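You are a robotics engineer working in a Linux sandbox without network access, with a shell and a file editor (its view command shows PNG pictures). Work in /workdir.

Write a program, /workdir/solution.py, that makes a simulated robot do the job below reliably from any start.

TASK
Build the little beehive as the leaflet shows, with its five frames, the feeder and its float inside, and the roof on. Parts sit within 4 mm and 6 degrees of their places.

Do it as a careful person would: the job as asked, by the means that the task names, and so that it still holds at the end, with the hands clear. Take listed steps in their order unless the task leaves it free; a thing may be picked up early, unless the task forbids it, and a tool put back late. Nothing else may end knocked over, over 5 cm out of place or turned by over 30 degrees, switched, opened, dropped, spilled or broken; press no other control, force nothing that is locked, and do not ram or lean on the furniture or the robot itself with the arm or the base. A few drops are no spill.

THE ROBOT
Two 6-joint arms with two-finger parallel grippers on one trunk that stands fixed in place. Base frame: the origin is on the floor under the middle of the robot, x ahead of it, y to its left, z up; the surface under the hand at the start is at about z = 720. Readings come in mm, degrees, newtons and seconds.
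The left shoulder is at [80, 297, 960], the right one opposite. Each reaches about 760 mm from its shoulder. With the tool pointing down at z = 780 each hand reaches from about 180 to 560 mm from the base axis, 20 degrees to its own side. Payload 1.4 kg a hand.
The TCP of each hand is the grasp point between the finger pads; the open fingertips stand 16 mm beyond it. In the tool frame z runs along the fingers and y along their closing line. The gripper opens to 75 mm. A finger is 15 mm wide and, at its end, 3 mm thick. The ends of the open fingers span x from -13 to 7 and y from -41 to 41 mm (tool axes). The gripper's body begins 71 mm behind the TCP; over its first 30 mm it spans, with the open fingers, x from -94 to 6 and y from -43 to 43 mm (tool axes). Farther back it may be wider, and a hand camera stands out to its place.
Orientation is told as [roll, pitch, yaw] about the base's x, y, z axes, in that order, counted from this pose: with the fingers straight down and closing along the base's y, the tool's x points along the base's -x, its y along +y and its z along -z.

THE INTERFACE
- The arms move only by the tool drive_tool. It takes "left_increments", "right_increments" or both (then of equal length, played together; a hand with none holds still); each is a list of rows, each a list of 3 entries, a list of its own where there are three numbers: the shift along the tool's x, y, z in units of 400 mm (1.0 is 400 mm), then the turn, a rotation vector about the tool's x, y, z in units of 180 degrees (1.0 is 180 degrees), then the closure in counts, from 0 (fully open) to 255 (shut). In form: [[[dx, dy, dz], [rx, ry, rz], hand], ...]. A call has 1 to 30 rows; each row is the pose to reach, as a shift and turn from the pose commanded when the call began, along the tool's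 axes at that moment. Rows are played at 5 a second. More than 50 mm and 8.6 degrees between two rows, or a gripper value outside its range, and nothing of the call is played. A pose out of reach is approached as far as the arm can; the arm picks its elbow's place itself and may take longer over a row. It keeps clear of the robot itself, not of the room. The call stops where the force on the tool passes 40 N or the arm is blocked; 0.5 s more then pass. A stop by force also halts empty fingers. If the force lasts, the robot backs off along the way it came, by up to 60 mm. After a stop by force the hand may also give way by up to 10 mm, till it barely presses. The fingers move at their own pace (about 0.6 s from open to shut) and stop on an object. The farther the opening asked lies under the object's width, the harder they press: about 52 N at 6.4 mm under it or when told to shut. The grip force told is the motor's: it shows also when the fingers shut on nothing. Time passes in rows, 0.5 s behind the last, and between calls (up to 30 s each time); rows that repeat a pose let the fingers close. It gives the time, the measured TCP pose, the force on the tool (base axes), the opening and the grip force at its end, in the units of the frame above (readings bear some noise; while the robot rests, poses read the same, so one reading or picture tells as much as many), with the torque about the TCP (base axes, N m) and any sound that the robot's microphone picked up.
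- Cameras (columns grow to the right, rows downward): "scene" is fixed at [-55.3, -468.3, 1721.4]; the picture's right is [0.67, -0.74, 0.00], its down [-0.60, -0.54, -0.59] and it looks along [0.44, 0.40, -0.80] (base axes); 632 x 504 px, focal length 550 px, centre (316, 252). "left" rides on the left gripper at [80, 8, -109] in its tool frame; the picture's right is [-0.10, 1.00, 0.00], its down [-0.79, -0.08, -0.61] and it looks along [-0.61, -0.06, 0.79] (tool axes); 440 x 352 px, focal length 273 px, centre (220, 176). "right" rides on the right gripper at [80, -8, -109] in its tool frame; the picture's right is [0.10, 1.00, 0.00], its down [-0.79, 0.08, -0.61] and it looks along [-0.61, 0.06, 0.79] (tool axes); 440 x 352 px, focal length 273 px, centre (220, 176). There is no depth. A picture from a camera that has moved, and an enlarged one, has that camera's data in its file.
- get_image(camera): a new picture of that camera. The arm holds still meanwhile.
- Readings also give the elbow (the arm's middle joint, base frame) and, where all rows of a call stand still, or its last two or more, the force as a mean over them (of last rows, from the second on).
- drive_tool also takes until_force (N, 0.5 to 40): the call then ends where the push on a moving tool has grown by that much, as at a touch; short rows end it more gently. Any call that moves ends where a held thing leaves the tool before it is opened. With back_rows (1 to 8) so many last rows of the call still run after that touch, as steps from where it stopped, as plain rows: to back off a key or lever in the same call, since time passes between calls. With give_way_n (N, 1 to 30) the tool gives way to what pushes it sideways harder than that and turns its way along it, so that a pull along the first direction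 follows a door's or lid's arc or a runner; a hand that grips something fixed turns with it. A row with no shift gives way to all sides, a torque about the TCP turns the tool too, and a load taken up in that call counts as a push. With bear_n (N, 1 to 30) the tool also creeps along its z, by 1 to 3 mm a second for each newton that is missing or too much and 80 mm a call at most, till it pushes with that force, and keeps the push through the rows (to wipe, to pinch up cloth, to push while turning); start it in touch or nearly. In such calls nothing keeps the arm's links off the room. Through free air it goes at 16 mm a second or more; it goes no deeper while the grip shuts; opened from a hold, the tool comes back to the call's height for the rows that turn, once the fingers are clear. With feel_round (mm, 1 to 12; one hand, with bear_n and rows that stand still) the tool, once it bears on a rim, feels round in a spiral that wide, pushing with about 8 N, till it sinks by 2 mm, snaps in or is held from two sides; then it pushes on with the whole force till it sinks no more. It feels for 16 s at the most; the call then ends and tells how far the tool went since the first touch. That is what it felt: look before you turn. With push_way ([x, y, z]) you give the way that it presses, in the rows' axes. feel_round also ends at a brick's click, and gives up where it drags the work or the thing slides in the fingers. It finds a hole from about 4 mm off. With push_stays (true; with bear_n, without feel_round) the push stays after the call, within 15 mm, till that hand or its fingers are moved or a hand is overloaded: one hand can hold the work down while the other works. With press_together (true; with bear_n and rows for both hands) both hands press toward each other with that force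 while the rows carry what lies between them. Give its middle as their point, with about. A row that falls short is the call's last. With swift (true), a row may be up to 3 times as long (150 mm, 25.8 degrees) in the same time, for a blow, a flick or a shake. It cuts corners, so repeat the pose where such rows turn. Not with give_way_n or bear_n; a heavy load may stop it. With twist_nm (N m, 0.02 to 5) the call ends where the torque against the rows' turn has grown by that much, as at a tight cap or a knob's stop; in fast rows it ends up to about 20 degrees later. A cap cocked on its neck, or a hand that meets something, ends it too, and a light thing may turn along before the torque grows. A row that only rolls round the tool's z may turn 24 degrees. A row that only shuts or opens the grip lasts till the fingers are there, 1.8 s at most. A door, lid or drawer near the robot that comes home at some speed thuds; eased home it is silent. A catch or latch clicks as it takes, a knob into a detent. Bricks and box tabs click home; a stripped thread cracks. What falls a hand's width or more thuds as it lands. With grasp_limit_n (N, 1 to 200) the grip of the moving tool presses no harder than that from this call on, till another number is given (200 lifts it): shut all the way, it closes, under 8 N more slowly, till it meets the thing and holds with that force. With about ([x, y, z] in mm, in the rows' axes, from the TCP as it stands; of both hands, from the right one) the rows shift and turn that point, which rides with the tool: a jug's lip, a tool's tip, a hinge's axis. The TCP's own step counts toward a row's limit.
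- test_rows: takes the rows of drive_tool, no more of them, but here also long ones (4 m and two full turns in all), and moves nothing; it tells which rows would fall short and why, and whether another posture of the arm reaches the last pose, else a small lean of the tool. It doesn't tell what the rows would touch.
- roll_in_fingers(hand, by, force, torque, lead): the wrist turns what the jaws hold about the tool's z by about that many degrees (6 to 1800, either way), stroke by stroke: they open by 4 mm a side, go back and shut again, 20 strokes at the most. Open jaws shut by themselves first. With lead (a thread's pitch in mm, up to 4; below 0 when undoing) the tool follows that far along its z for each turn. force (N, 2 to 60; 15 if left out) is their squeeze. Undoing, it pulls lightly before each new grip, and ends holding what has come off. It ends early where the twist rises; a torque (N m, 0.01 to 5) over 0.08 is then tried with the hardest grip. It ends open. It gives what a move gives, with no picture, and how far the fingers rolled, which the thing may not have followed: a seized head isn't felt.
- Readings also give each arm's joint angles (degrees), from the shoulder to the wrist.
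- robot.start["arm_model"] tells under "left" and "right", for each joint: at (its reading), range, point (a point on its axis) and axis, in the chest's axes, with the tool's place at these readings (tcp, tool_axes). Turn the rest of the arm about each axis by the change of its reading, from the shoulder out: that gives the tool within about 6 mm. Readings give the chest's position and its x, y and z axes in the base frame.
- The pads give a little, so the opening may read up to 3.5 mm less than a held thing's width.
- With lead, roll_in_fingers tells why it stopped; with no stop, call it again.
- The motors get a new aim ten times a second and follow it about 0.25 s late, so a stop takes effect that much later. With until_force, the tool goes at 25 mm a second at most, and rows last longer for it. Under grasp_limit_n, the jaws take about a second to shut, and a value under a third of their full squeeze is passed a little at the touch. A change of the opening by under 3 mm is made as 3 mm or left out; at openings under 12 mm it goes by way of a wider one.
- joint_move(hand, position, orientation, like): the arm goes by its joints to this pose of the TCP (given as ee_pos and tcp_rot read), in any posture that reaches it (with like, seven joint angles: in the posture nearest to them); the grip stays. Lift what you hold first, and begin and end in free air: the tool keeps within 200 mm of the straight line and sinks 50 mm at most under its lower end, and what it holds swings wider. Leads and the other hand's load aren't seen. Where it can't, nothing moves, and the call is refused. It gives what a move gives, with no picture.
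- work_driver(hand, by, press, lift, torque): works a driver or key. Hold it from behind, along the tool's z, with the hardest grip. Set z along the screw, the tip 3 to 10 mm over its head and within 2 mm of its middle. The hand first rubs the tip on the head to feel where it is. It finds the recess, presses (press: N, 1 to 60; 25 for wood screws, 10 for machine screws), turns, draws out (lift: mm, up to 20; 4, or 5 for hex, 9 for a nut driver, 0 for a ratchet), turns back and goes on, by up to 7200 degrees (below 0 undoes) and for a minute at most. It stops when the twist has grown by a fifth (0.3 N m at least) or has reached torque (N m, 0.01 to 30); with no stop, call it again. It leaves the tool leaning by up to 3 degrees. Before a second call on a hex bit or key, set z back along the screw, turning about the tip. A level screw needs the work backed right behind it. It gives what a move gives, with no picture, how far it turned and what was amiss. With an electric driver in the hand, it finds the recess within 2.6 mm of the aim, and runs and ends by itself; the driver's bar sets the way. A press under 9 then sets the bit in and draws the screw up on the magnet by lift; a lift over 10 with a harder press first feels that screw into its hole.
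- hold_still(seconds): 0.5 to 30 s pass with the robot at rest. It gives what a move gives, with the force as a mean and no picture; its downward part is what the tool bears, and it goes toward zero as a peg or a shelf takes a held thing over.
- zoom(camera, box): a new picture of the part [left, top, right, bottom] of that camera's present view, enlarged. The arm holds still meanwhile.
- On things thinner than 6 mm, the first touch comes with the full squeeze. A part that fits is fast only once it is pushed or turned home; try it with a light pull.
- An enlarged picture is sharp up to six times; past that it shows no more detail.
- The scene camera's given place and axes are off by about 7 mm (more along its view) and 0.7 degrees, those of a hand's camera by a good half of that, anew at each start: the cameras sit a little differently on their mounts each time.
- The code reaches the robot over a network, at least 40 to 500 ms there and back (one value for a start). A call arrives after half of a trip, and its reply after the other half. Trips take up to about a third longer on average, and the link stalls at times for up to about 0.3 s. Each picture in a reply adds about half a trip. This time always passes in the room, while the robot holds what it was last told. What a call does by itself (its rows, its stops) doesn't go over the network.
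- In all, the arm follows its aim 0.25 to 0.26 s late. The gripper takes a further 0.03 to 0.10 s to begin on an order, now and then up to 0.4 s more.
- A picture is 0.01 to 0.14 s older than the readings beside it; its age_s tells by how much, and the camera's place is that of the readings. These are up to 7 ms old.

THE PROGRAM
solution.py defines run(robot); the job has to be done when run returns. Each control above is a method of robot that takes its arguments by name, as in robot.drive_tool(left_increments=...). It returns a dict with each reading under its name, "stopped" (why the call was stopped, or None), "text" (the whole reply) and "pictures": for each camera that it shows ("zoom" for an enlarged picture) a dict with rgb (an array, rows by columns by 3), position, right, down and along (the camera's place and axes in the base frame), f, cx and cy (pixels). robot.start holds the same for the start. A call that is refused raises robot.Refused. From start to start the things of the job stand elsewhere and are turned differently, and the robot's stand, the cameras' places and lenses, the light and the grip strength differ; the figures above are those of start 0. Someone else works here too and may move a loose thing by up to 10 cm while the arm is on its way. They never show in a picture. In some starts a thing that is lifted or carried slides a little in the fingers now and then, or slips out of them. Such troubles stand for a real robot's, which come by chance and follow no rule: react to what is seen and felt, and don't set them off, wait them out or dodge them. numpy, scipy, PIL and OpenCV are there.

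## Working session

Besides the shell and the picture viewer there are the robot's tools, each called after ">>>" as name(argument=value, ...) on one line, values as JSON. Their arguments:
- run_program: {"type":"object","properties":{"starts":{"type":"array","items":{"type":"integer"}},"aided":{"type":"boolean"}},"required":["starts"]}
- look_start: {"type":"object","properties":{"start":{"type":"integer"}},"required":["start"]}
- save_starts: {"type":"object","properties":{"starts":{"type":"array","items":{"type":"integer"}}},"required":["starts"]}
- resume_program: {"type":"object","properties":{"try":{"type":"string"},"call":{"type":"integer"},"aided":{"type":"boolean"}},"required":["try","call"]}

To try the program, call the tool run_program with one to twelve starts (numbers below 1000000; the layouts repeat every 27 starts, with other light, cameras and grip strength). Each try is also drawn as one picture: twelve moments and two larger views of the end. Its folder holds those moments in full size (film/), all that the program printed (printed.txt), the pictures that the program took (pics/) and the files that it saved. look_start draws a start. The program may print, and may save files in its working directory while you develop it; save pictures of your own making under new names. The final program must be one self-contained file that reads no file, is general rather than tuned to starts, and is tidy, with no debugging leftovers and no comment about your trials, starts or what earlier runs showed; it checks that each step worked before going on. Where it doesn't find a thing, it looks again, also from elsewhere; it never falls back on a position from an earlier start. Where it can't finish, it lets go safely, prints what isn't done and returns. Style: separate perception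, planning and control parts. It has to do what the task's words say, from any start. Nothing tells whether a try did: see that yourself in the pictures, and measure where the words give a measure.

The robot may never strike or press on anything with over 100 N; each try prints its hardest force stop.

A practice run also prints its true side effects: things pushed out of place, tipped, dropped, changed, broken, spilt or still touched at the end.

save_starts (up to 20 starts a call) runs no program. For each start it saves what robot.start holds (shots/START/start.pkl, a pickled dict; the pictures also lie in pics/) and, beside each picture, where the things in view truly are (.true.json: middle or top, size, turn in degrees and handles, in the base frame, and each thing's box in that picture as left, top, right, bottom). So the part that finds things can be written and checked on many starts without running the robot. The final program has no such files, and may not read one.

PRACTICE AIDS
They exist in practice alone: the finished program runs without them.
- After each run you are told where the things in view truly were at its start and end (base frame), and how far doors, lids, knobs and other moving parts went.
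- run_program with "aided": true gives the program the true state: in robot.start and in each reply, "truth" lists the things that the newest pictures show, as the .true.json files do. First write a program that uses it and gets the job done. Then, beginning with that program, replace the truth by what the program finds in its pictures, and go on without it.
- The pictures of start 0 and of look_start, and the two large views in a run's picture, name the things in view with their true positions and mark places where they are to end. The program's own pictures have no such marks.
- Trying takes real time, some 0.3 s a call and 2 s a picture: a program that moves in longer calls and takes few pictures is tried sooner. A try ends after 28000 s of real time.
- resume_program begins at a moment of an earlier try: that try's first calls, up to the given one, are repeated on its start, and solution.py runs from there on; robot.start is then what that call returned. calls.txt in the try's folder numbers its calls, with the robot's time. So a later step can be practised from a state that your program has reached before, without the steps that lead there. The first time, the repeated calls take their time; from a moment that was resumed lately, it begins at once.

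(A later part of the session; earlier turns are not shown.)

View /workdir/v/a.png

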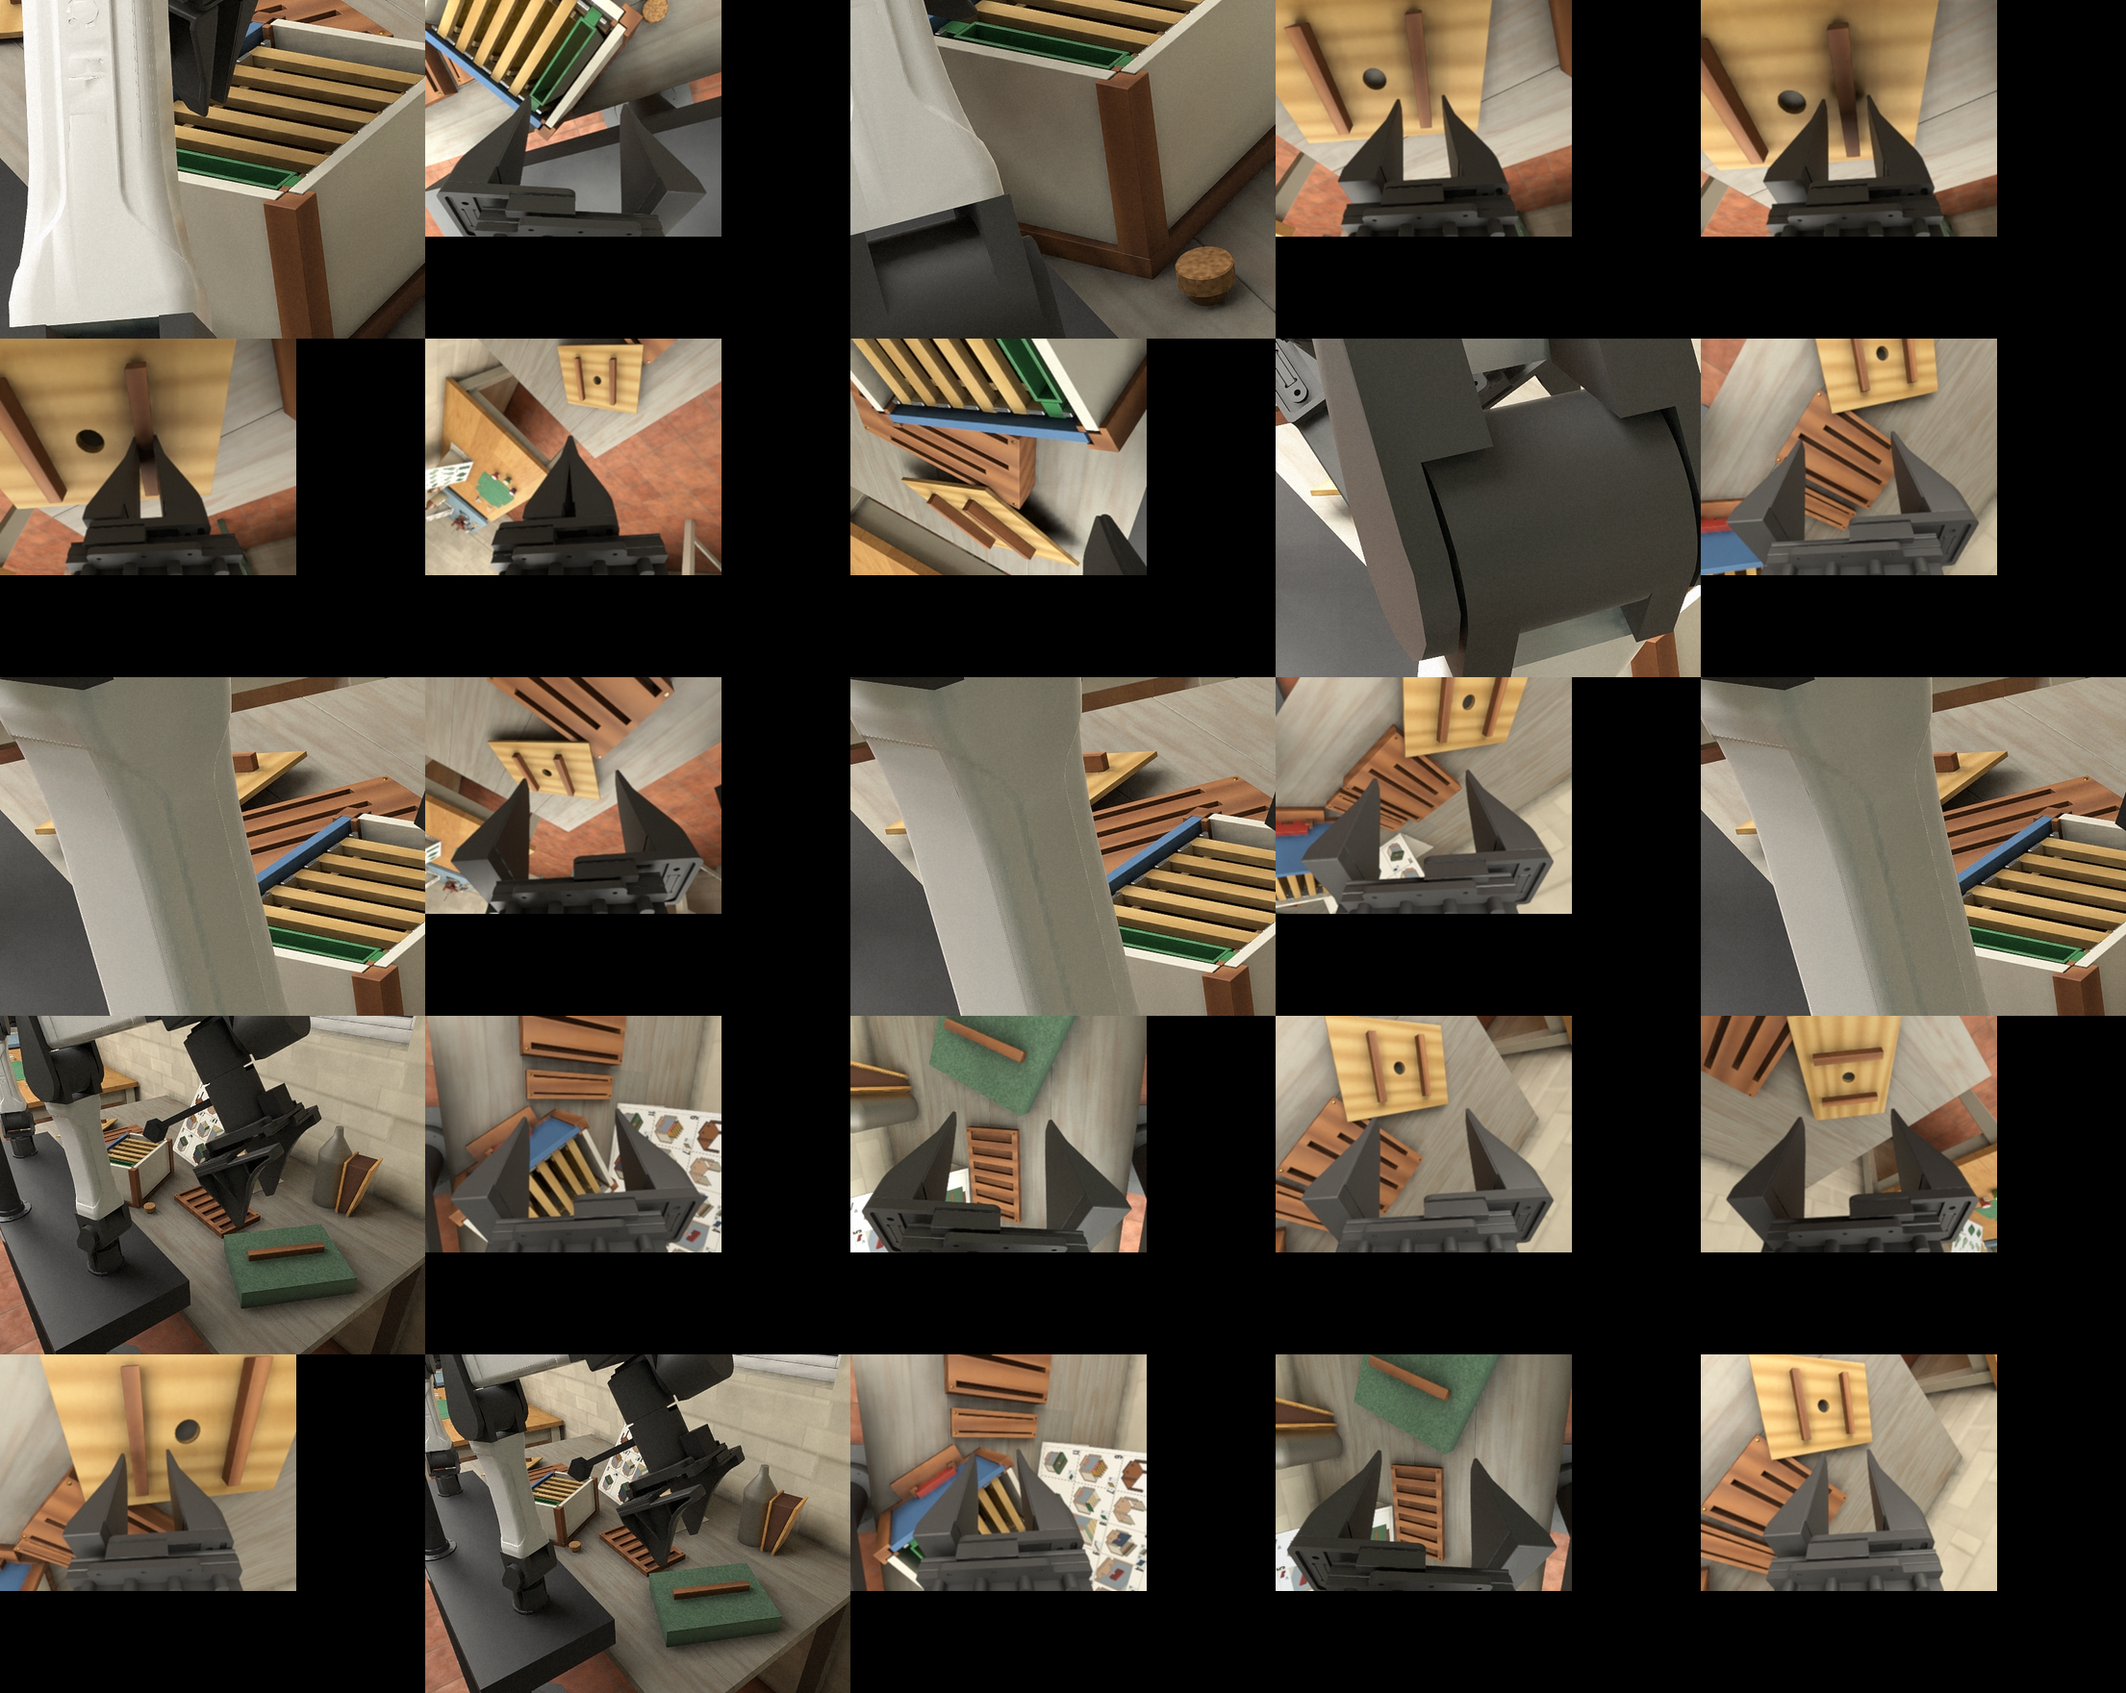

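```bash
cd /workdir; cat src/m5b_fallen.py; cat src/m8b_rescue.py
```

```text
from m5_search import *

# ======================================================================================
# Perception 4: finding a part from a rack that has fallen and may lie or lean in any way.
# Many poses at which it would rest on the known things are tried against a few pictures.
# ======================================================================================


def posed(poses, points):
    """Points, or a set of points for each pose, at each of many poses."""
    return points @ poses[:, :3, :3].transpose(0, 2, 1) + poses[:, None, :3, 3]


class Standpoint:
    """Where a camera stood for a picture, so that the picture can be used after the camera has moved on."""

    def __init__(self, camera):
        self.name, self.pose = camera.name, camera.pose

    @staticmethod
    def jacobian(size):
        return np.zeros((6, size))


class Aspects:
    """What shows of a shape from each of many sides: samples of its faces with their area, and of its edges with their length."""

    SAMPLES = 64

    def __init__(self, shape):
        rise, bearing = np.linspace(-1, 1, 300), 2.4 * np.arange(300)
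        self.ways = np.c_[np.sqrt(1 - rise ** 2)[:, None] * np.c_[np.cos(bearing), np.sin(bearing)], rise]
        self.middle, radius = shape.middle, np.linalg.norm(shape.corners[0] - shape.middle)
        across = np.random.default_rng(0).uniform(-radius, radius, (3000, 2))
        aloft, rows = shift(0, 0, 5000), []
        for way in self.ways:
            eye, rays = shape.middle + 600 * way, across @ linalg.null_space(way[None]).T - 600 * way
            depth, owner, material, _ = cast([(shape, aloft)], moved(aloft, eye), rays)
            hits = np.nonzero(owner == 0)[0]
            shown = np.nonzero(cast([(shape, aloft)], moved(aloft, eye), shape.points - eye)[0] > 0.998)[0]
            faces, edges = np.resize(hits, self.SAMPLES), shown[np.linspace(0, len(shown) - 1, self.SAMPLES).astype(int)]
            area, length = (2 * radius) ** 2 * len(hits) / len(rays), SAMPLE_STEP * np.linalg.norm(np.cross(shape.along[shown], way), axis=1).sum()
            rows.append((eye + depth[faces, None] * rays[faces], material[faces], area, shape.points[edges], shape.along[edges], length))
        self.faces, self.material, self.area, self.edges, self.along, self.length = (np.array(column) for column in zip(*rows))


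class Clues:
    """What a picture shows beyond what the known things explain: each material's colour, and edges of eight directions."""

    BLURS = COARSE, MEDIUM, FINE = 9, 4, 1.5

    def __init__(self, picture, known, near):
        self.picture, pixels = picture, picture.pixels(1)
        shapes = known + picture.robot
        self.depth, owner, material, side = (value.reshape(pixels.shape[:2]) for value in picture.cast(shapes, pixels.reshape(-1, 2)))
        telling = np.array([shape is not BACKDROP for shape, _ in shapes] + [True])[owner]
        colours, scale = picture.colours(pixels), picture.focal / picture.project(near)[1]

        def widened(image, mm):
            return cv2.dilate(np.float32(image), np.ones((1 + 2 * round(mm * scale),) * 2))

        def blurred(image, mm):
            return cv2.GaussianBlur(np.float32(image), (0, 0), mm * scale)

        alike = [likeness(colours, m) for m in MATERIAL.values()]
        explained = np.max([alike[m] * widened(material == m, 2) for m in np.unique(material)], axis=0)
        drawing = blurred(COLOUR[material, side] + 0.3 * (owner % 3)[..., None], 0.7 / scale)
        lines = [seen * (1 - 0.6 * widened(drawn, 2)) for seen, drawn in zip(self._lines(colours * [1.5, 1.5, 1]), self._lines(drawing))]
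        self.hues = {mm: telling * np.array([blurred(np.log((image + 0.08) / (explained + 0.15)), mm / 2) for image in alike]) for mm in self.BLURS}
        self.lines = {mm: telling * np.array([blurred(widened(image, mm / 2), 0.6 * mm) - 0.4 for image in lines]) for mm in self.BLURS}

    @staticmethod
    def _lines(colours):
        down, right = np.gradient(colours, axis=(0, 1))
        slopes = np.array([np.linalg.norm(np.cos(angle) * down - np.sin(angle) * right, axis=2) for angle in np.arange(8) * np.pi / 8])
        return np.clip((slopes - 2 * np.roll(slopes, 4, axis=0)) / 0.05, 0, 1)

    def _read(self, images, layers, uv, depth):
        """The mean value of these layers at each pose's samples; hidden samples count nothing."""
        u, v = np.moveaxis(np.clip(uv, 0, self.picture.size - 1).astype(int), -1, 0)
        return (images[layers, v, u] * (self.picture.inside(uv) & (depth < self.depth[v, u] + 5))).mean(1)

    def support(self, aspects, poses, blur):
        """How well the picture bears out a shape at each of these poses."""
        toward = self.picture.camera.pose[:3, 3] - posed(poses, aspects.middle[None])
        k = ((toward @ poses[:, :3, :3])[:, 0] @ aspects.ways.T).argmax(1)
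        faces, edges, ahead = (self.picture.project(posed(poses, points))
                               for points in (aspects.faces[k], aspects.edges[k], aspects.edges[k] + aspects.along[k]))
        direction = np.round(np.arctan2(*(ahead[0] - edges[0]).T[::-1]).T * 8 / np.pi).astype(int) % 8
        return (aspects.area[k] * self._read(self.hues[blur], aspects.material[k], *faces)
                + 12 * aspects.length[k] * self._read(self.lines[blur], direction, *edges))


class Tumble:
    """The search for a part that has fallen from about where it was last known."""

    CELL, CELLS = 2.0, 400

    def __init__(self, belief, thing, pictures, backdrop):
        self.belief, self.thing, self.pictures = belief, thing, pictures
        self.shape, self.near, self.yaw = thing.shape, thing.middle, yaw_of(thing.pose)
        self.aspects, self.chance = Aspects(thing.shape), np.random.default_rng(0)
        things = [other for other in belief.known() if other.shape is not PLATFORM]
        shapes = [(other.shape, other.pose) for other in things]
        self.clues = [Clues(picture, shapes + TRUNK[:1] + backdrop, np.r_[self.near[:2], TABLE + 40]) for picture in pictures]
        steps = self.CELL * (np.arange(self.CELLS) - self.CELLS / 2)
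        rays = np.stack(np.meshgrid(steps, steps, [-1e6], indexing="ij"), -1).reshape(-1, 3) / 1e6
        depth, owner, _, _ = (value.reshape(self.CELLS, -1) for value in cast(shapes, self.near + 1e6 * UP, rays))
        tops, slotted = np.maximum(self.near[2] + 1e6 - depth, TABLE), np.array([other.name in RACKS for other in things] + [False])[owner]
        self.grounds = cv2.erode(np.where(slotted, TABLE + RACK_SEAT, tops), np.ones((3, 3))), cv2.dilate(tops, np.ones((3, 3)))

    def _rested(self, poses):
        """The poses raised or lowered till they rest on something; the part may reach into a rack's slots."""
        points = posed(poses, self.shape.points[::len(self.shape.points) // 80])
        i, j = np.clip((points - self.near)[..., :2] / self.CELL + (self.CELLS + 1) / 2, 0, self.CELLS - 1).astype(int).transpose(2, 0, 1)
        poses[:, 2, 3] += np.clip(0, *((ground[i, j] - points[..., 2]).max(1) for ground in self.grounds))
        return poses

    def _seeds(self, count):
        """Poses at random: lying flat, leaning, or turned anyhow."""
        uniform, normal = (functools.partial(draw, size=count) for draw in (self.chance.uniform, self.chance.normal))
        flat, wild = uniform() < 0.3, uniform() < 0.15
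        roll = np.where(flat, 90 * np.sign(normal()), np.where(wild, uniform(-180, 180), normal(0, 45)))
        poses = turn("z", self.yaw + normal(0, 20 + 70 * (flat | wild))) @ turn("y", ~flat * normal(0, 8 + 50 * wild)) @ turn("x", roll)
        poses[:, :3, 3] = self.near - poses[:, :3, :3] @ self.shape.middle + normal(0, [[55], [55], [200]], size=(3, count)).T
        return self._rested(poses)

    def _shaken(self, poses, size):
        """The poses moved at random by about this many mm and degrees."""
        amounts = self.chance.normal(0, size, (6, len(poses))) * self.chance.integers(2, size=(6, len(poses)))
        pivots = posed(poses, self.chance.uniform(*self.shape.bounds, (len(poses), 1, 3)))
        change = turn("z", amounts[3]) @ turn("y", amounts[4]) @ turn("x", amounts[5])
        change[:, :3, 3] = (pivots - posed(change, pivots))[:, 0] + amounts[:3].T
        return self._rested(change @ poses)

    def _scores(self, poses, blur):
        return sum(clues.support(self.aspects, poses, blur) for clues in self.clues)

    def _climb(self, poses, blur, rounds, tries, kept):
        """Improves each pose by chance, and keeps so many of the best that are unlike each other."""
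        for _ in range(rounds):
            trials = np.stack([poses] + [self._shaken(poses, blur * self.chance.uniform(0.2, 1.5)) for _ in range(tries)])
            scores = self._scores(trials.reshape(-1, 4, 4), blur).reshape(tries + 1, -1)
            poses = trials[scores.argmax(0), np.arange(len(poses))][np.argsort(-scores.max(0))]
        marks, chosen = posed(poses, self.shape.corners), []
        for k, mark in enumerate(marks):
            if len(chosen) < kept and (np.abs(marks[chosen] - mark).max((1, 2)) > 5 + blur).all():
                chosen.append(k)
        return poses[chosen]

    def _guesses(self):
        """The likeliest few poses. A part looks much the same turned round or over, so that is tried too."""
        batches = (self._seeds(5000) for _ in range(12))
        poses = np.concatenate([seeds[np.argsort(-self._scores(seeds, Clues.COARSE))[:150]] for seeds in batches])
        for blur, rounds, tries, kept in ((Clues.COARSE, 8, 2, 300), (Clues.COARSE, 12, 6, 120), (Clues.MEDIUM, 20, 10, 12)):
            poses = self._climb(poses, blur, rounds, tries, kept)
        flips = shift(*self.shape.middle) @ turn("z", [[0], [180]]) @ turn("y", [0, 90, 180, 270]) @ shift(*-self.shape.middle)
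        poses = self._climb(self._rested((poses[:, None, None] @ flips).reshape(-1, 4, 4)), Clues.MEDIUM, 30, 10, 25)
        return self._climb(poses, Clues.FINE, 50, 20, 10)

    def find(self, eyes, likely):
        """Sets the part where its edges show best, which may be at one of the likely poses; tells whether it shows.

        The parts that it has fallen against are set as they now lean.
        """
        thing, before, found = self.thing, self.belief.snapshot(), []
        if eyes.choose(self.pictures, thing, [(None, pose, spread(2, 3)) for pose in (*self._guesses(), *likely)], 0.56)[0]:
            for other in self.belief.in_racks():
                if other.shape.distance(moved(inv(other.pose) @ thing.pose, thing.shape.points)).min() < 12:
                    leaning = [other.local] + [SLOTS[other.name][1] @ shift(0, 0, 2) @ turn("x", lean) for lean in (-11, 11)]
                    eyes.choose(self.pictures, other, [(other.parent, pose, spread(0.7, (2, 0.3, 0.3))) for pose in leaning])
                    found.append((other, other.parent, other.local, spread(0.7, (1, 0.3, 0.3))))
            upturned = KIND[thing.name] == "end wall" and thing.local[2, 2] < 0
            found.append((thing, None, thing.local @ shift(0, 0, upturned * WALL_HEIGHT) @ turn("x", upturned * 180), spread(1.2, 1.2)))
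        self.belief.restore(before)  # the pictures have been counted once already
        for place in found:
            self.belief.put(*place)
        return bool(found)
from m8_site import *

# ======================================================================================
# Planning 4: bringing a fallen part back to its rack. It is taken wherever the fingers
# get at it, and passed from hand to hand till it is held so that it goes into its slot.
# ======================================================================================


def edge_spots(z, spacing, roll=0):
    return [shift(k * spacing, 0, z) @ turn("x", roll) for k in range(-2, 3)]


def end_spots(x, heights):
    return [shift(sign * x, 0, z) @ turn("y", 90 * sign) for sign in (-1, 1) for z in heights]


def face_spots(places, tips, z, faces=(-1, 1)):
    """Spots for fingers that come at a face, with their tips so far short of the part's middle plane."""
    return [shift(x, face * tips, z) @ turn("x", -90 * face) for x in places for face in faces]


# Where a kind of part can be held, and its width there: its top edge, its bottom edge, its ends, and what juts from a face.
HOLDS = {
    "end wall": [(10, edge_spots(101, 26)), (10, edge_spots(14, 26, 180)), (10, end_spots(55, (20, 58, 95)))],
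    "runner": [(3.8, edge_spots(22, 30)), (3.8, edge_spots(10, 35, 180)), (3.8, end_spots(78, [10])),
               (30, face_spots(range(-60, 61, 30), -2.2, 15))],
    "frame": [(14, edge_spots(83, 27)), (14, edge_spots(9, 15, 180)), (20, end_spots(45, (20, 45, 68))), (7.5, face_spots((-66, 66), -3, 89.2))],
    "feeder": [(22, edge_spots(80, 22)), (22, edge_spots(13, 22, 180)), (22, end_spots(42, (20, 45, 68))), (7.3, face_spots((-66, 66), -3, 89.2))],
}
HOLDS["back wall"] = HOLDS["front wall"] = [(10, edge_spots(101, 40)), (10, edge_spots(14, 11, 180)), (10, end_spots(85, (20, 48))),
                                            (20, face_spots((-75, -40, 40, 75), 8.5, 77.9, [-1]))]


@functools.cache
def rescue_grips(kind, hold, margin, room):
    """The grips at one of a kind's holds that come in clear of the part itself."""
    (width, spots), part = HOLDS[kind][hold], [(SHAPES[kind], np.eye(4))]
    by_edges = (kind, hold) == ("runner", 3)  # its thin edges would swivel in the corners of steeply leaning fingers
    grips = Grips(width, width + margin, spots, leans=range(-18, 19, 6) if by_edges else range(-45, 46, 15), slant=True, shallow=hold == 3, room=room)
    hand = hand_points(grips.opening)
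    clear = [all(clearance(moved(grips.back(tool, back), hand), part, 4) > 3 for back in range(0, 25, 4)) for tool in grips.open]
    grips.held, grips.open, grips.costs = grips.held[clear], grips.open[clear], grips.costs[clear]
    return grips


class Slot:
    """A part's slot in its rack: the poses in which the part fits it, its depth, and the stroke that leads into it."""

    def __init__(self, belief, thing):
        name, local = SLOTS[thing.name]
        self.belief, self.thing, self.rack = belief, thing, belief.things[name]
        self.seats = local @ STEP[thing.name].spins
        self.depth = self.rack.shape.bounds[1, 2] - RACK_SEAT
        self.stroke = self.depth + 16

    def slack(self, side, grasps):
        """For each seat and grasp: the slack that an arm has on the way in."""
        return slack_at(self.belief.arms[side], (self.rack.pose @ self.seats)[:, None], grasps, self.stroke)

    def seat_for(self, side, grasp, width):
        """The seat (rack axes) at which a hand can best let the part go, or None."""
        space, slack = Space(self.belief, side, width + 10, ignore=[self.thing]).alone(), self.slack(side, grasp[None])[:, 0]
        fitting = (k for k in np.argsort(-slack) if slack[k] > LEAST_SLACK and space.room(self.rack.pose @ self.seats[k] @ grasp, 3) > 0)
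        return next((self.seats[k] for k in fitting), None)

    def merits(self, side, grasps, width):
        """What each grasp is worth, in degrees of slack, for leading straight to the slot."""
        slacks = self.slack(side, grasps).max(0)
        return np.array([8 + min(slack, 10) if slack > LEAST_SLACK and self.seat_for(side, grasp, width) is not None else 0
                         for slack, grasp in zip(slacks, grasps)])


def meeting_poses(shape):
    """Poses for a part in the free air between the two arms."""
    x, y, z, yaw, pitch, roll = (g.ravel() for g in np.meshgrid((340, 420), (-120, 0, 120), (970, 1040), range(0, 360, 15),
                                                                range(-40, 41, 20), range(-75, 76, 25)))
    poses = turn("z", yaw) @ turn("y", pitch) @ turn("x", roll)
    poses[:, :3, 3] = np.c_[x, y, z] - poses[:, :3, :3] @ shape.middle
    return poses


def plan_meeting(slot, giver, grasp, width, grips, merits):
    """Where a hand with this grasp should offer a part, and by which of these grips, with their merits, the other takes it; or None."""
    belief, thing, taker, poses = slot.belief, slot.thing, other_side(giver), meeting_poses(slot.thing.shape)
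    apart = np.array([clearance(moved(tool, hand_points(grips.opening)), hand_shapes(grasp, width + 16), 75) for tool in grips.held])
    giving = np.minimum(*(belief.arms[giver].slack(poses @ grasp @ shift(0, 0, -back)) for back in (0, HOVER)))
    poses, giving = poses[giving > 6], giving[giving > 6]
    taking = np.minimum(*(belief.arms[taker].slack(poses[:, None] @ grips.held @ shift(0, 0, -back)) for back in (0, HOVER)))
    both = np.minimum(giving[:, None], taking)
    merit = ease(both) + merits + apart / 6 - grips.costs
    merit[(both < 6) | (apart < Space.ARM_GAP + 10) | (merits <= 0)] = -np.inf
    offering = Space(belief, giver, width, thing, grasp).alone()
    fetching = Space(belief, taker, grips.opening, ignore=[thing])
    for k, grip in zip(*np.unravel_index(np.argsort(-merit, axis=None)[:400], merit.shape)):
        fetching.other_arm = arm_shapes(giver, poses[k] @ grasp, width)
        if merit[k, grip] > -np.inf and offering.room(poses[k] @ grasp) > 30:
            if all(fetching.room(grips.back(poses[k] @ grips.held[grip], back)) > 10 for back in (0, HOVER)):
                return poses[k], grips, grip
    return None


def plan_hand_over(slot, giver, grasp, width):
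    """A meeting at which the other hand gets a grip that leads to the slot, or else one that leaves the part's top edge free; or None."""
    top, *others = (rescue_grips(KIND[slot.thing.name], hold, 22, 1.5) for hold in range(3))
    choices = [(top, slot.merits(other_side(giver), top.held, top.width))] + [(grips, np.ones(len(grips.held))) for grips in others]
    return next(filter(None, (plan_meeting(slot, giver, grasp, width, *choice) for choice in choices)), None)


def plan_rescue(slot, failed):
    """The best way to take a fallen part up, unlike the failed ways: roomy, and if possible straight to its slot; or None."""
    belief, thing, kind, options = slot.belief, slot.thing, KIND[slot.thing.name], []
    top = rescue_grips(kind, 0, 22, 1.5)
    relay = {side: 5 * slot.merits(other_side(side), top.held, top.width).any() for side in SIDES}
    for hold, (cost, margin, room) in itertools.product(range(len(HOLDS[kind])), ((0, 18, 1.5), (5, 10, -1), (16, 8, -3.5))):
        grips = rescue_grips(kind, hold, margin, room)
        for side, free, slack, costs in grasps_at_hand(belief, thing, grips):
            slack = np.minimum(slack, belief.arms[side].slack(lifted(thing.pose @ grips.held[free], HOVER)))
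            off_middle = np.linalg.norm(grips.held[free, :3, 3] - thing.shape.middle, axis=1)
            merit = ease(slack) + np.maximum(slot.merits(side, grips.held[free], grips.width), relay[side]) - costs - off_middle / 25
            options += [(merit[k] - cost - repeats(failed, side, grips.open[grip]), side, grips, grip) for k, grip in enumerate(free)]
    for _, side, grips, grip in sorted(options, key=lambda option: -option[0])[:40]:
        grasp = grips.held[grip]
        if Space(belief, side, grips.opening).alone().route(PARKED[side], grips.back(thing.pose @ grasp, HOVER)):
            if slot.seat_for(side, grasp, grips.width) is not None or plan_hand_over(slot, side, grasp, grips.width):
                return Transfer(side, grips, grip)
    return None
```

```bash
cd /workdir; sed -n 1,209p src/m5_search.py; sed -n 236,280p src/m5_search.py
```

```text
from m4_track import *

# ======================================================================================
# Perception 3: taking pictures, and searching them for things whose place isn't known
# ======================================================================================


def table_colour(picture):
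    """The colour of the commonest light pixels that are a little warmer than the robot's grey."""
    pixels = picture.pixels(4).reshape(-1, 2)
    greys = picture.colours(pixels)[picture.cast(picture.robot + TRUNK[:1], pixels)[1] >= 0, :2]
    hue = np.median(np.r_[greys, [(0.04, -0.05)]], axis=0) + (0.03, -0.07)
    colours = colour_features(cv2.GaussianBlur(picture.rgb, (0, 0), 1.5)).reshape(-1, 3)
    colours = colours[colours[:, 2] > np.percentile(colours[:, 2], 35)]
    for radius in (0.1, 0.06, 0.04):
        distance = np.linalg.norm(colours[:, :2] - hue, axis=1)
        near = colours[distance <= max(radius, np.percentile(distance, 2))]
        hue = np.median(near[:, :2], axis=0)
    return np.median(near, axis=0)


def within_work(spots):
    return (spots[..., 0] > 140) & (spots[..., 0] < 720) & (np.abs(spots[..., 1]) < 950)


class Search:
    """Looks for a group of shapes on the table by comparing drawings of it with a picture's colours."""

    def __init__(self, picture, group, known):
        self.picture, self.group = picture, group
        corners = np.concatenate([moved(T, shape.corners) for shape, T in group])
        self.corners = np.array(list(itertools.product(*zip(corners.min(0), corners.max(0)))))
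        self.middle, self.length = self.corners.mean(0), np.ptp(corners, axis=0).max()
        axis = picture.rays(picture.size[None] / 2)[0]
        self.scale = picture.focal * max(-axis[2], 0.5) / (picture.camera.pose[2, 3] - TABLE)
        self.spacing = int(np.clip(self.length * self.scale / 45, 1, 8))
        small = picture.shrunk(self.spacing)
        colours = colour_features(cv2.GaussianBlur(small.rgb, (0, 0), 0.5)) - picture.table_colour
        coarse = max(1, 4 // self.spacing)
        pixels = small.pixels(coarse)
        covered = small.cast(known, pixels.reshape(-1, 2))[1].reshape(pixels.shape[:2]) >= 0
        covered = cv2.resize(covered.astype(np.uint8), tuple(small.size), interpolation=cv2.INTER_NEAREST)
        self.free = 1 - cv2.dilate(covered, np.ones((3, 3))).astype(np.float32)
        table = likeness(colours, MATERIAL["table"])
        self.foreign = (1 - table) * self.free
        materials = {m for shape, _ in group for m in shape.material} - {MATERIAL["white"]}  # white is too like the table
        self.evidence = {m: (2 * likeness(colours, m) - 1 - table) * self.free for m in materials}
        self.alike = np.maximum(np.max(list(self.evidence.values()), axis=0), 0)
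        self.small = small

    def _spot(self, uv):
        """The place at the group's middle height that shows at these pixels."""
        origin, rays = self.small.camera.pose[:3, 3], self.small.rays(uv)
        return origin + rays * ((TABLE + self.middle[2] - origin[2]) / np.minimum(rays[:, 2:], -0.05))

    def seeds(self, material, count):
        """Places with much of this material around them."""
        width = self.length * self.scale / self.spacing
        heat = cv2.GaussianBlur(np.maximum(self.evidence[material], 0), (0, 0), width / 7).ravel()
        spots = self._spot(self.small.pixels(1).reshape(-1, 2))
        heat = heat * within_work(spots)
        for _ in range(count):
            if heat.max() < 0.06:
                return
            spot = spots[heat.argmax()]
            heat = heat * (np.linalg.norm(spots - spot, axis=1) > max(0.45 * self.length, 25))
            yield spot

    def _pose(self, spot, yaw):
        return on_table(*spot[:2], yaw) @ shift(-self.middle[0], -self.middle[1], 0)

    def compare(self, spot, yaw, leeway):
        """Score, best place within leeway (a share of the length), and the share of the group in view."""
        T = self._pose(spot, yaw)
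        outline = self.small.project(moved(T, self.corners))[0]
        low, high = np.floor(outline.min(0)).astype(int) - 6, np.ceil(outline.max(0)).astype(int) + 6
        if (high - low).max() > 200:
            return -np.inf, spot, 0.0
        pixels = self.small.pixels(1, low, high)
        _, owner, material, _ = self.small.cast([(shape, T @ local) for shape, local in self.group], pixels.reshape(-1, 2))
        inside, material = (owner >= 0).reshape(pixels.shape[:2]), material.reshape(pixels.shape[:2])
        around = (cv2.dilate(inside.astype(np.uint8), np.ones((5, 5))) > 0) & ~inside
        reach = max(1, int(leeway * (high - low).max()))
        window = self.small.pixels(1, low - reach, high + reach).astype(np.float32) - 0.5

        def total(image, mask):
            return cv2.matchTemplate(cv2.remap(image, window, None, cv2.INTER_NEAREST), mask.astype(np.float32), cv2.TM_CCORR)

        score = sum(total(image, inside & (material == m)) for m, image in self.evidence.items()) - 0.7 * total(self.alike, around)
        if self.length < 100:
            farther = cv2.dilate(inside.astype(np.uint8), np.ones((11, 11))) > (inside | around)
            score -= total(self.foreign, farther) * inside.sum() / max(farther.sum(), 1)
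        row, column = np.unravel_index(score.argmax(), score.shape)
        found = self._spot(self.small.project(spot)[0][None] + [column - reach, row - reach])[0]
        telling = inside & (material != MATERIAL["white"])
        area = max(telling.sum(), 1)
        return score.max() / area, found, total(self.free, telling)[row, column] / area

    def best_near(self, spot, yaws):
        """Score, share in view and pose of the best fit near this place, for each good yaw."""
        results = sorted(((*self.compare(spot, yaw, 0.3), yaw) for yaw in yaws), key=lambda r: -r[0])
        for _, spot, _, yaw in results[:3]:
            for turn_by in (5, 2.5) if len(yaws) > 1 else (0, 0):
                score, spot, share, yaw = max(((*self.compare(spot, a, 0.08), a) for a in {yaw - turn_by, yaw, yaw + turn_by}), key=lambda r: r[0])
            yield score, share, self._pose(spot, yaw)


# For the search: a thing's telling material and the yaws that look different. A thing is sought
# only when those of the stages before it are found, since it could be mistaken for a part of them.
LOOKS = {
    "wall rack": ("blue", [0]), "frame rack": ("pine", [0]), "floor": ("wood", range(0, 360, 15)),
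    "roof": ("felt", range(0, 180, 15)), "runner rack": ("wood", [0]), "crown board": ("pine", range(0, 180, 15)),
    "entrance block": ("red", range(0, 180, 15)), "float": ("pine", range(0, 180, 10)), "cork": ("cork", [0]),
}
STAGES = (("wall rack", "frame rack", "floor"), ("roof", "runner rack", "crown board"), SMALL)


def surrounds(thing, margin):
    """Points that enclose a thing with a margin."""
    return np.concatenate([thing.corners + margin * np.array(way) for way in ((1, 1, 0), (-1, -1, 0), (1, -1, -1), (-1, 1, 0))])


class Eyes:
    # How far a thing may have gone unnoticed and still be followed: on the table, and in the fingers.
    NUDGE, SLIP = spread((7, 7, 0), (0, 0, 4)), spread((6, 0.2, 6), (0.3, 7, 0.3))
    LEVEL = spread((0, 0, 0.1), (0.03, 0.03, 0))
    ALONG_AXES = [shift(*far * way) for far in (-84, -62, -40, -20, 20, 40, 62, 84) for way in np.eye(2)]

    def __init__(self, robot, belief):
        self.robot, self.belief = robot, belief
        self.lenses = robot.start["pictures"]
        self.table_colours = dict.fromkeys(self.lenses, 0.0)
        for name, lens in self.lenses.items():
            self.table_colours[name] = table_colour(self.picture_from(name, lens))

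    def picture_from(self, name, data):
        lens = data["f"], (data["cx"], data["cy"])
        return Picture(self.belief.cameras[name], data["rgb"], *lens, self.table_colours[name], self.belief.robot_shapes())

    def take(self, name, around=None):
        """A picture, enlarged as far as these points still show in it."""
        whole = self.picture_from(name, self.lenses[name])
        if around is not None:
            uv = np.clip(whole.project(around)[0], 0, whole.size)
            share = max(((np.ptp(uv, axis=0) + 12) / whole.size).max(), 1 / 5)
            if share < 0.85:
                low = np.clip((uv.min(0) + uv.max(0) - whole.size * share) / 2, 0, whole.size * (1 - share))
                box = [float(edge) for edge in (*low, *(low + whole.size * share))]
                return self.picture_from(name, self.robot.zoom(camera=name, box=box)["pictures"]["zoom"])
        return self.picture_from(name, self.robot.get_image(camera=name)["pictures"][name])

    def _fit(self, pictures):
        """Fits the pictures; things that don't show where they are believed to be get no say."""
        before = self.belief.snapshot()
        fit = Fit(self.belief, pictures)
        doubtful = fit.found.sum(0) < 0.3 * fit.count.sum(0)
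        if fit.count[:, doubtful].sum() <= 12:
            return fit
        self.belief.restore(before)
        return Fit(self.belief, pictures, list(itertools.compress(fit.things, doubtful)))

    def loosen(self, thing, share):
        """Allows for a share of a nudge or, if the thing is held, of a slip."""
        if isinstance(thing.parent, ArmModel):
            self.belief.loosen(thing, share * self.SLIP, inv(thing.local) @ shift(0, 0, 8))
        elif thing.parent is None:
            self.belief.loosen(thing, share * self.NUDGE)

    def _fit_moved(self, pictures, thing, before, local):
        """Fits the pictures anew with a thing at about this pose; gives the fit and the belief before and after it."""
        self.belief.restore(before)
        thing.local = local
        self.loosen(thing, 1.0)
        loosened = self.belief.snapshot()
        return self._fit(pictures), loosened, self.belief.snapshot()

    def explain(self, pictures, shaky=()):
        """Corrects the belief by pictures; a shaky thing is taken to have moved if that explains them clearly better.

        A thing on the bench that has gone far along one of its axes still matches by some edges, so it is tried along them too.
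        """
        before = self.belief.snapshot()
        sight = self._fit(pictures)
        for thing, (poor, offsets) in itertools.product(shaky, ((0.72, [np.eye(4)]), (0.66, self.ALONG_AXES))):
            family, local, after = self.belief.family(thing), thing.local, self.belief.snapshot()
            share, count = sight.seen(family)
            if count < 10 or share >= poor or (len(offsets) > 1 and not (thing.parent is None and share > 0.3)):
                continue
            trials = [self._fit_moved(pictures, thing, before, local @ offset) for offset in offsets]
            other, loosened, fitted = max(trials, key=lambda trial: trial[0].evidence(family))
            if other.shows(family) and other.seen(family)[0] > share + 0.12 + 3 / count and other.seen(family)[1] > 0.6 * count:
                log("moved", thing.name, len(offsets), "%.2f/%d ->" % (share, count), "%.2f/%d" % other.seen(family))
                sight, before, after = other, loosened, fitted
            self.belief.restore(after)
        return sight

    def settle_front(self, picture, thing):
        """Turns a nearly symmetric thing round if the picture suits that better."""
        before, results = self.belief.snapshot(), []
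        for _ in range(2):
            trial = self.belief.snapshot()
            results.append(self._fit([picture]).evidence([thing]))
            self.belief.restore(trial)
            self.belief.reframe(thing, thing.shape, turn("z", 180))
        self.belief.restore(before)
        log("front", np.array(results))
        if results[1] > results[0] + 5:
            self.belief.reframe(thing, thing.shape, turn("z", 180))

    def look(self, name, shaky=()):
        return self.explain([self.take(name)], shaky)

    def _try_pose(self, picture, thing, pose):
        """Sets a thing on the table, on the line of sight to this pose, and fits the picture."""
        self.belief.put(thing, None, pose, spread((40, 40, 0), (0, 0, 0.1 if thing.name in RACKS else 4)) + self.LEVEL)
        frame = shift(*thing.shape.middle)
        frame[:3, :3] = pose[:3, :3].T @ picture.camera.pose[:3, :3]
        self.belief.observe(thing, picture.camera, inv(picture.camera.pose) @ pose, spread((4, 4, np.inf), np.inf), frame)
        return Fit(self.belief, [picture])

    def _guesses(self, picture, thing, shape):
        """The best few poses, with their scores, at which a picture shows the colours of a thing that has this shape."""
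        material, yaws = LOOKS[thing.name]
        group = [(shape if member is thing else member.shape, inv(thing.pose) @ member.pose) for member in self.belief.family(thing)]
        search = Search(picture, group, [(other.shape, other.pose) for other in self.belief.known()] + self.belief.robot_shapes())
        guesses = [guess for spot in search.seeds(MATERIAL[material], 4)
                   for guess in search.best_near(spot, range(0, 360, 15) if isinstance(shape, Toppled) else yaws)]
        guesses = [(score, shape, pose) for score, share, pose in guesses if share > 0.6 and score > 0.25 * share and within_work(pose[:3, 3])]
        return sorted(guesses, key=lambda guess: -guess[0])[:4]

    def find(self, picture, thing):
        """Searches a picture for a lost thing; puts it where it shows, if its edges bear that out."""
        family = self.belief.family(thing)
        shapes = [shape for name, shape in SHAPES.items() if name.startswith(thing.name)] if thing.fallen else [thing.shape]
        guesses = [guess for shape in shapes for guess in self._guesses(picture, thing, shape)]
        if len(family) > 1 and thing.name not in RACKS:
            guesses.append((0.3, thing.shape, thing.pose))  # the hive may only have been hidden
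        before = best = self.belief.snapshot()
        best_rating = 0
        for score, shape, pose in guesses:
            self.belief.restore(before)
            thing.shape = shape
            support, count = self._try_pose(picture, thing, pose).seen(family)
            log("rest", thing.name, shape.bounds[1].round(), "%.2f %.2f/%d" % (score, support, count), tw(thing.local)) if thing.fallen else None
            if support > 0.55 and count >= 8 and support + score > best_rating:
                best, best_rating = self.belief.snapshot(), support + score
        self.belief.restore(best)
        return not thing.lost
```

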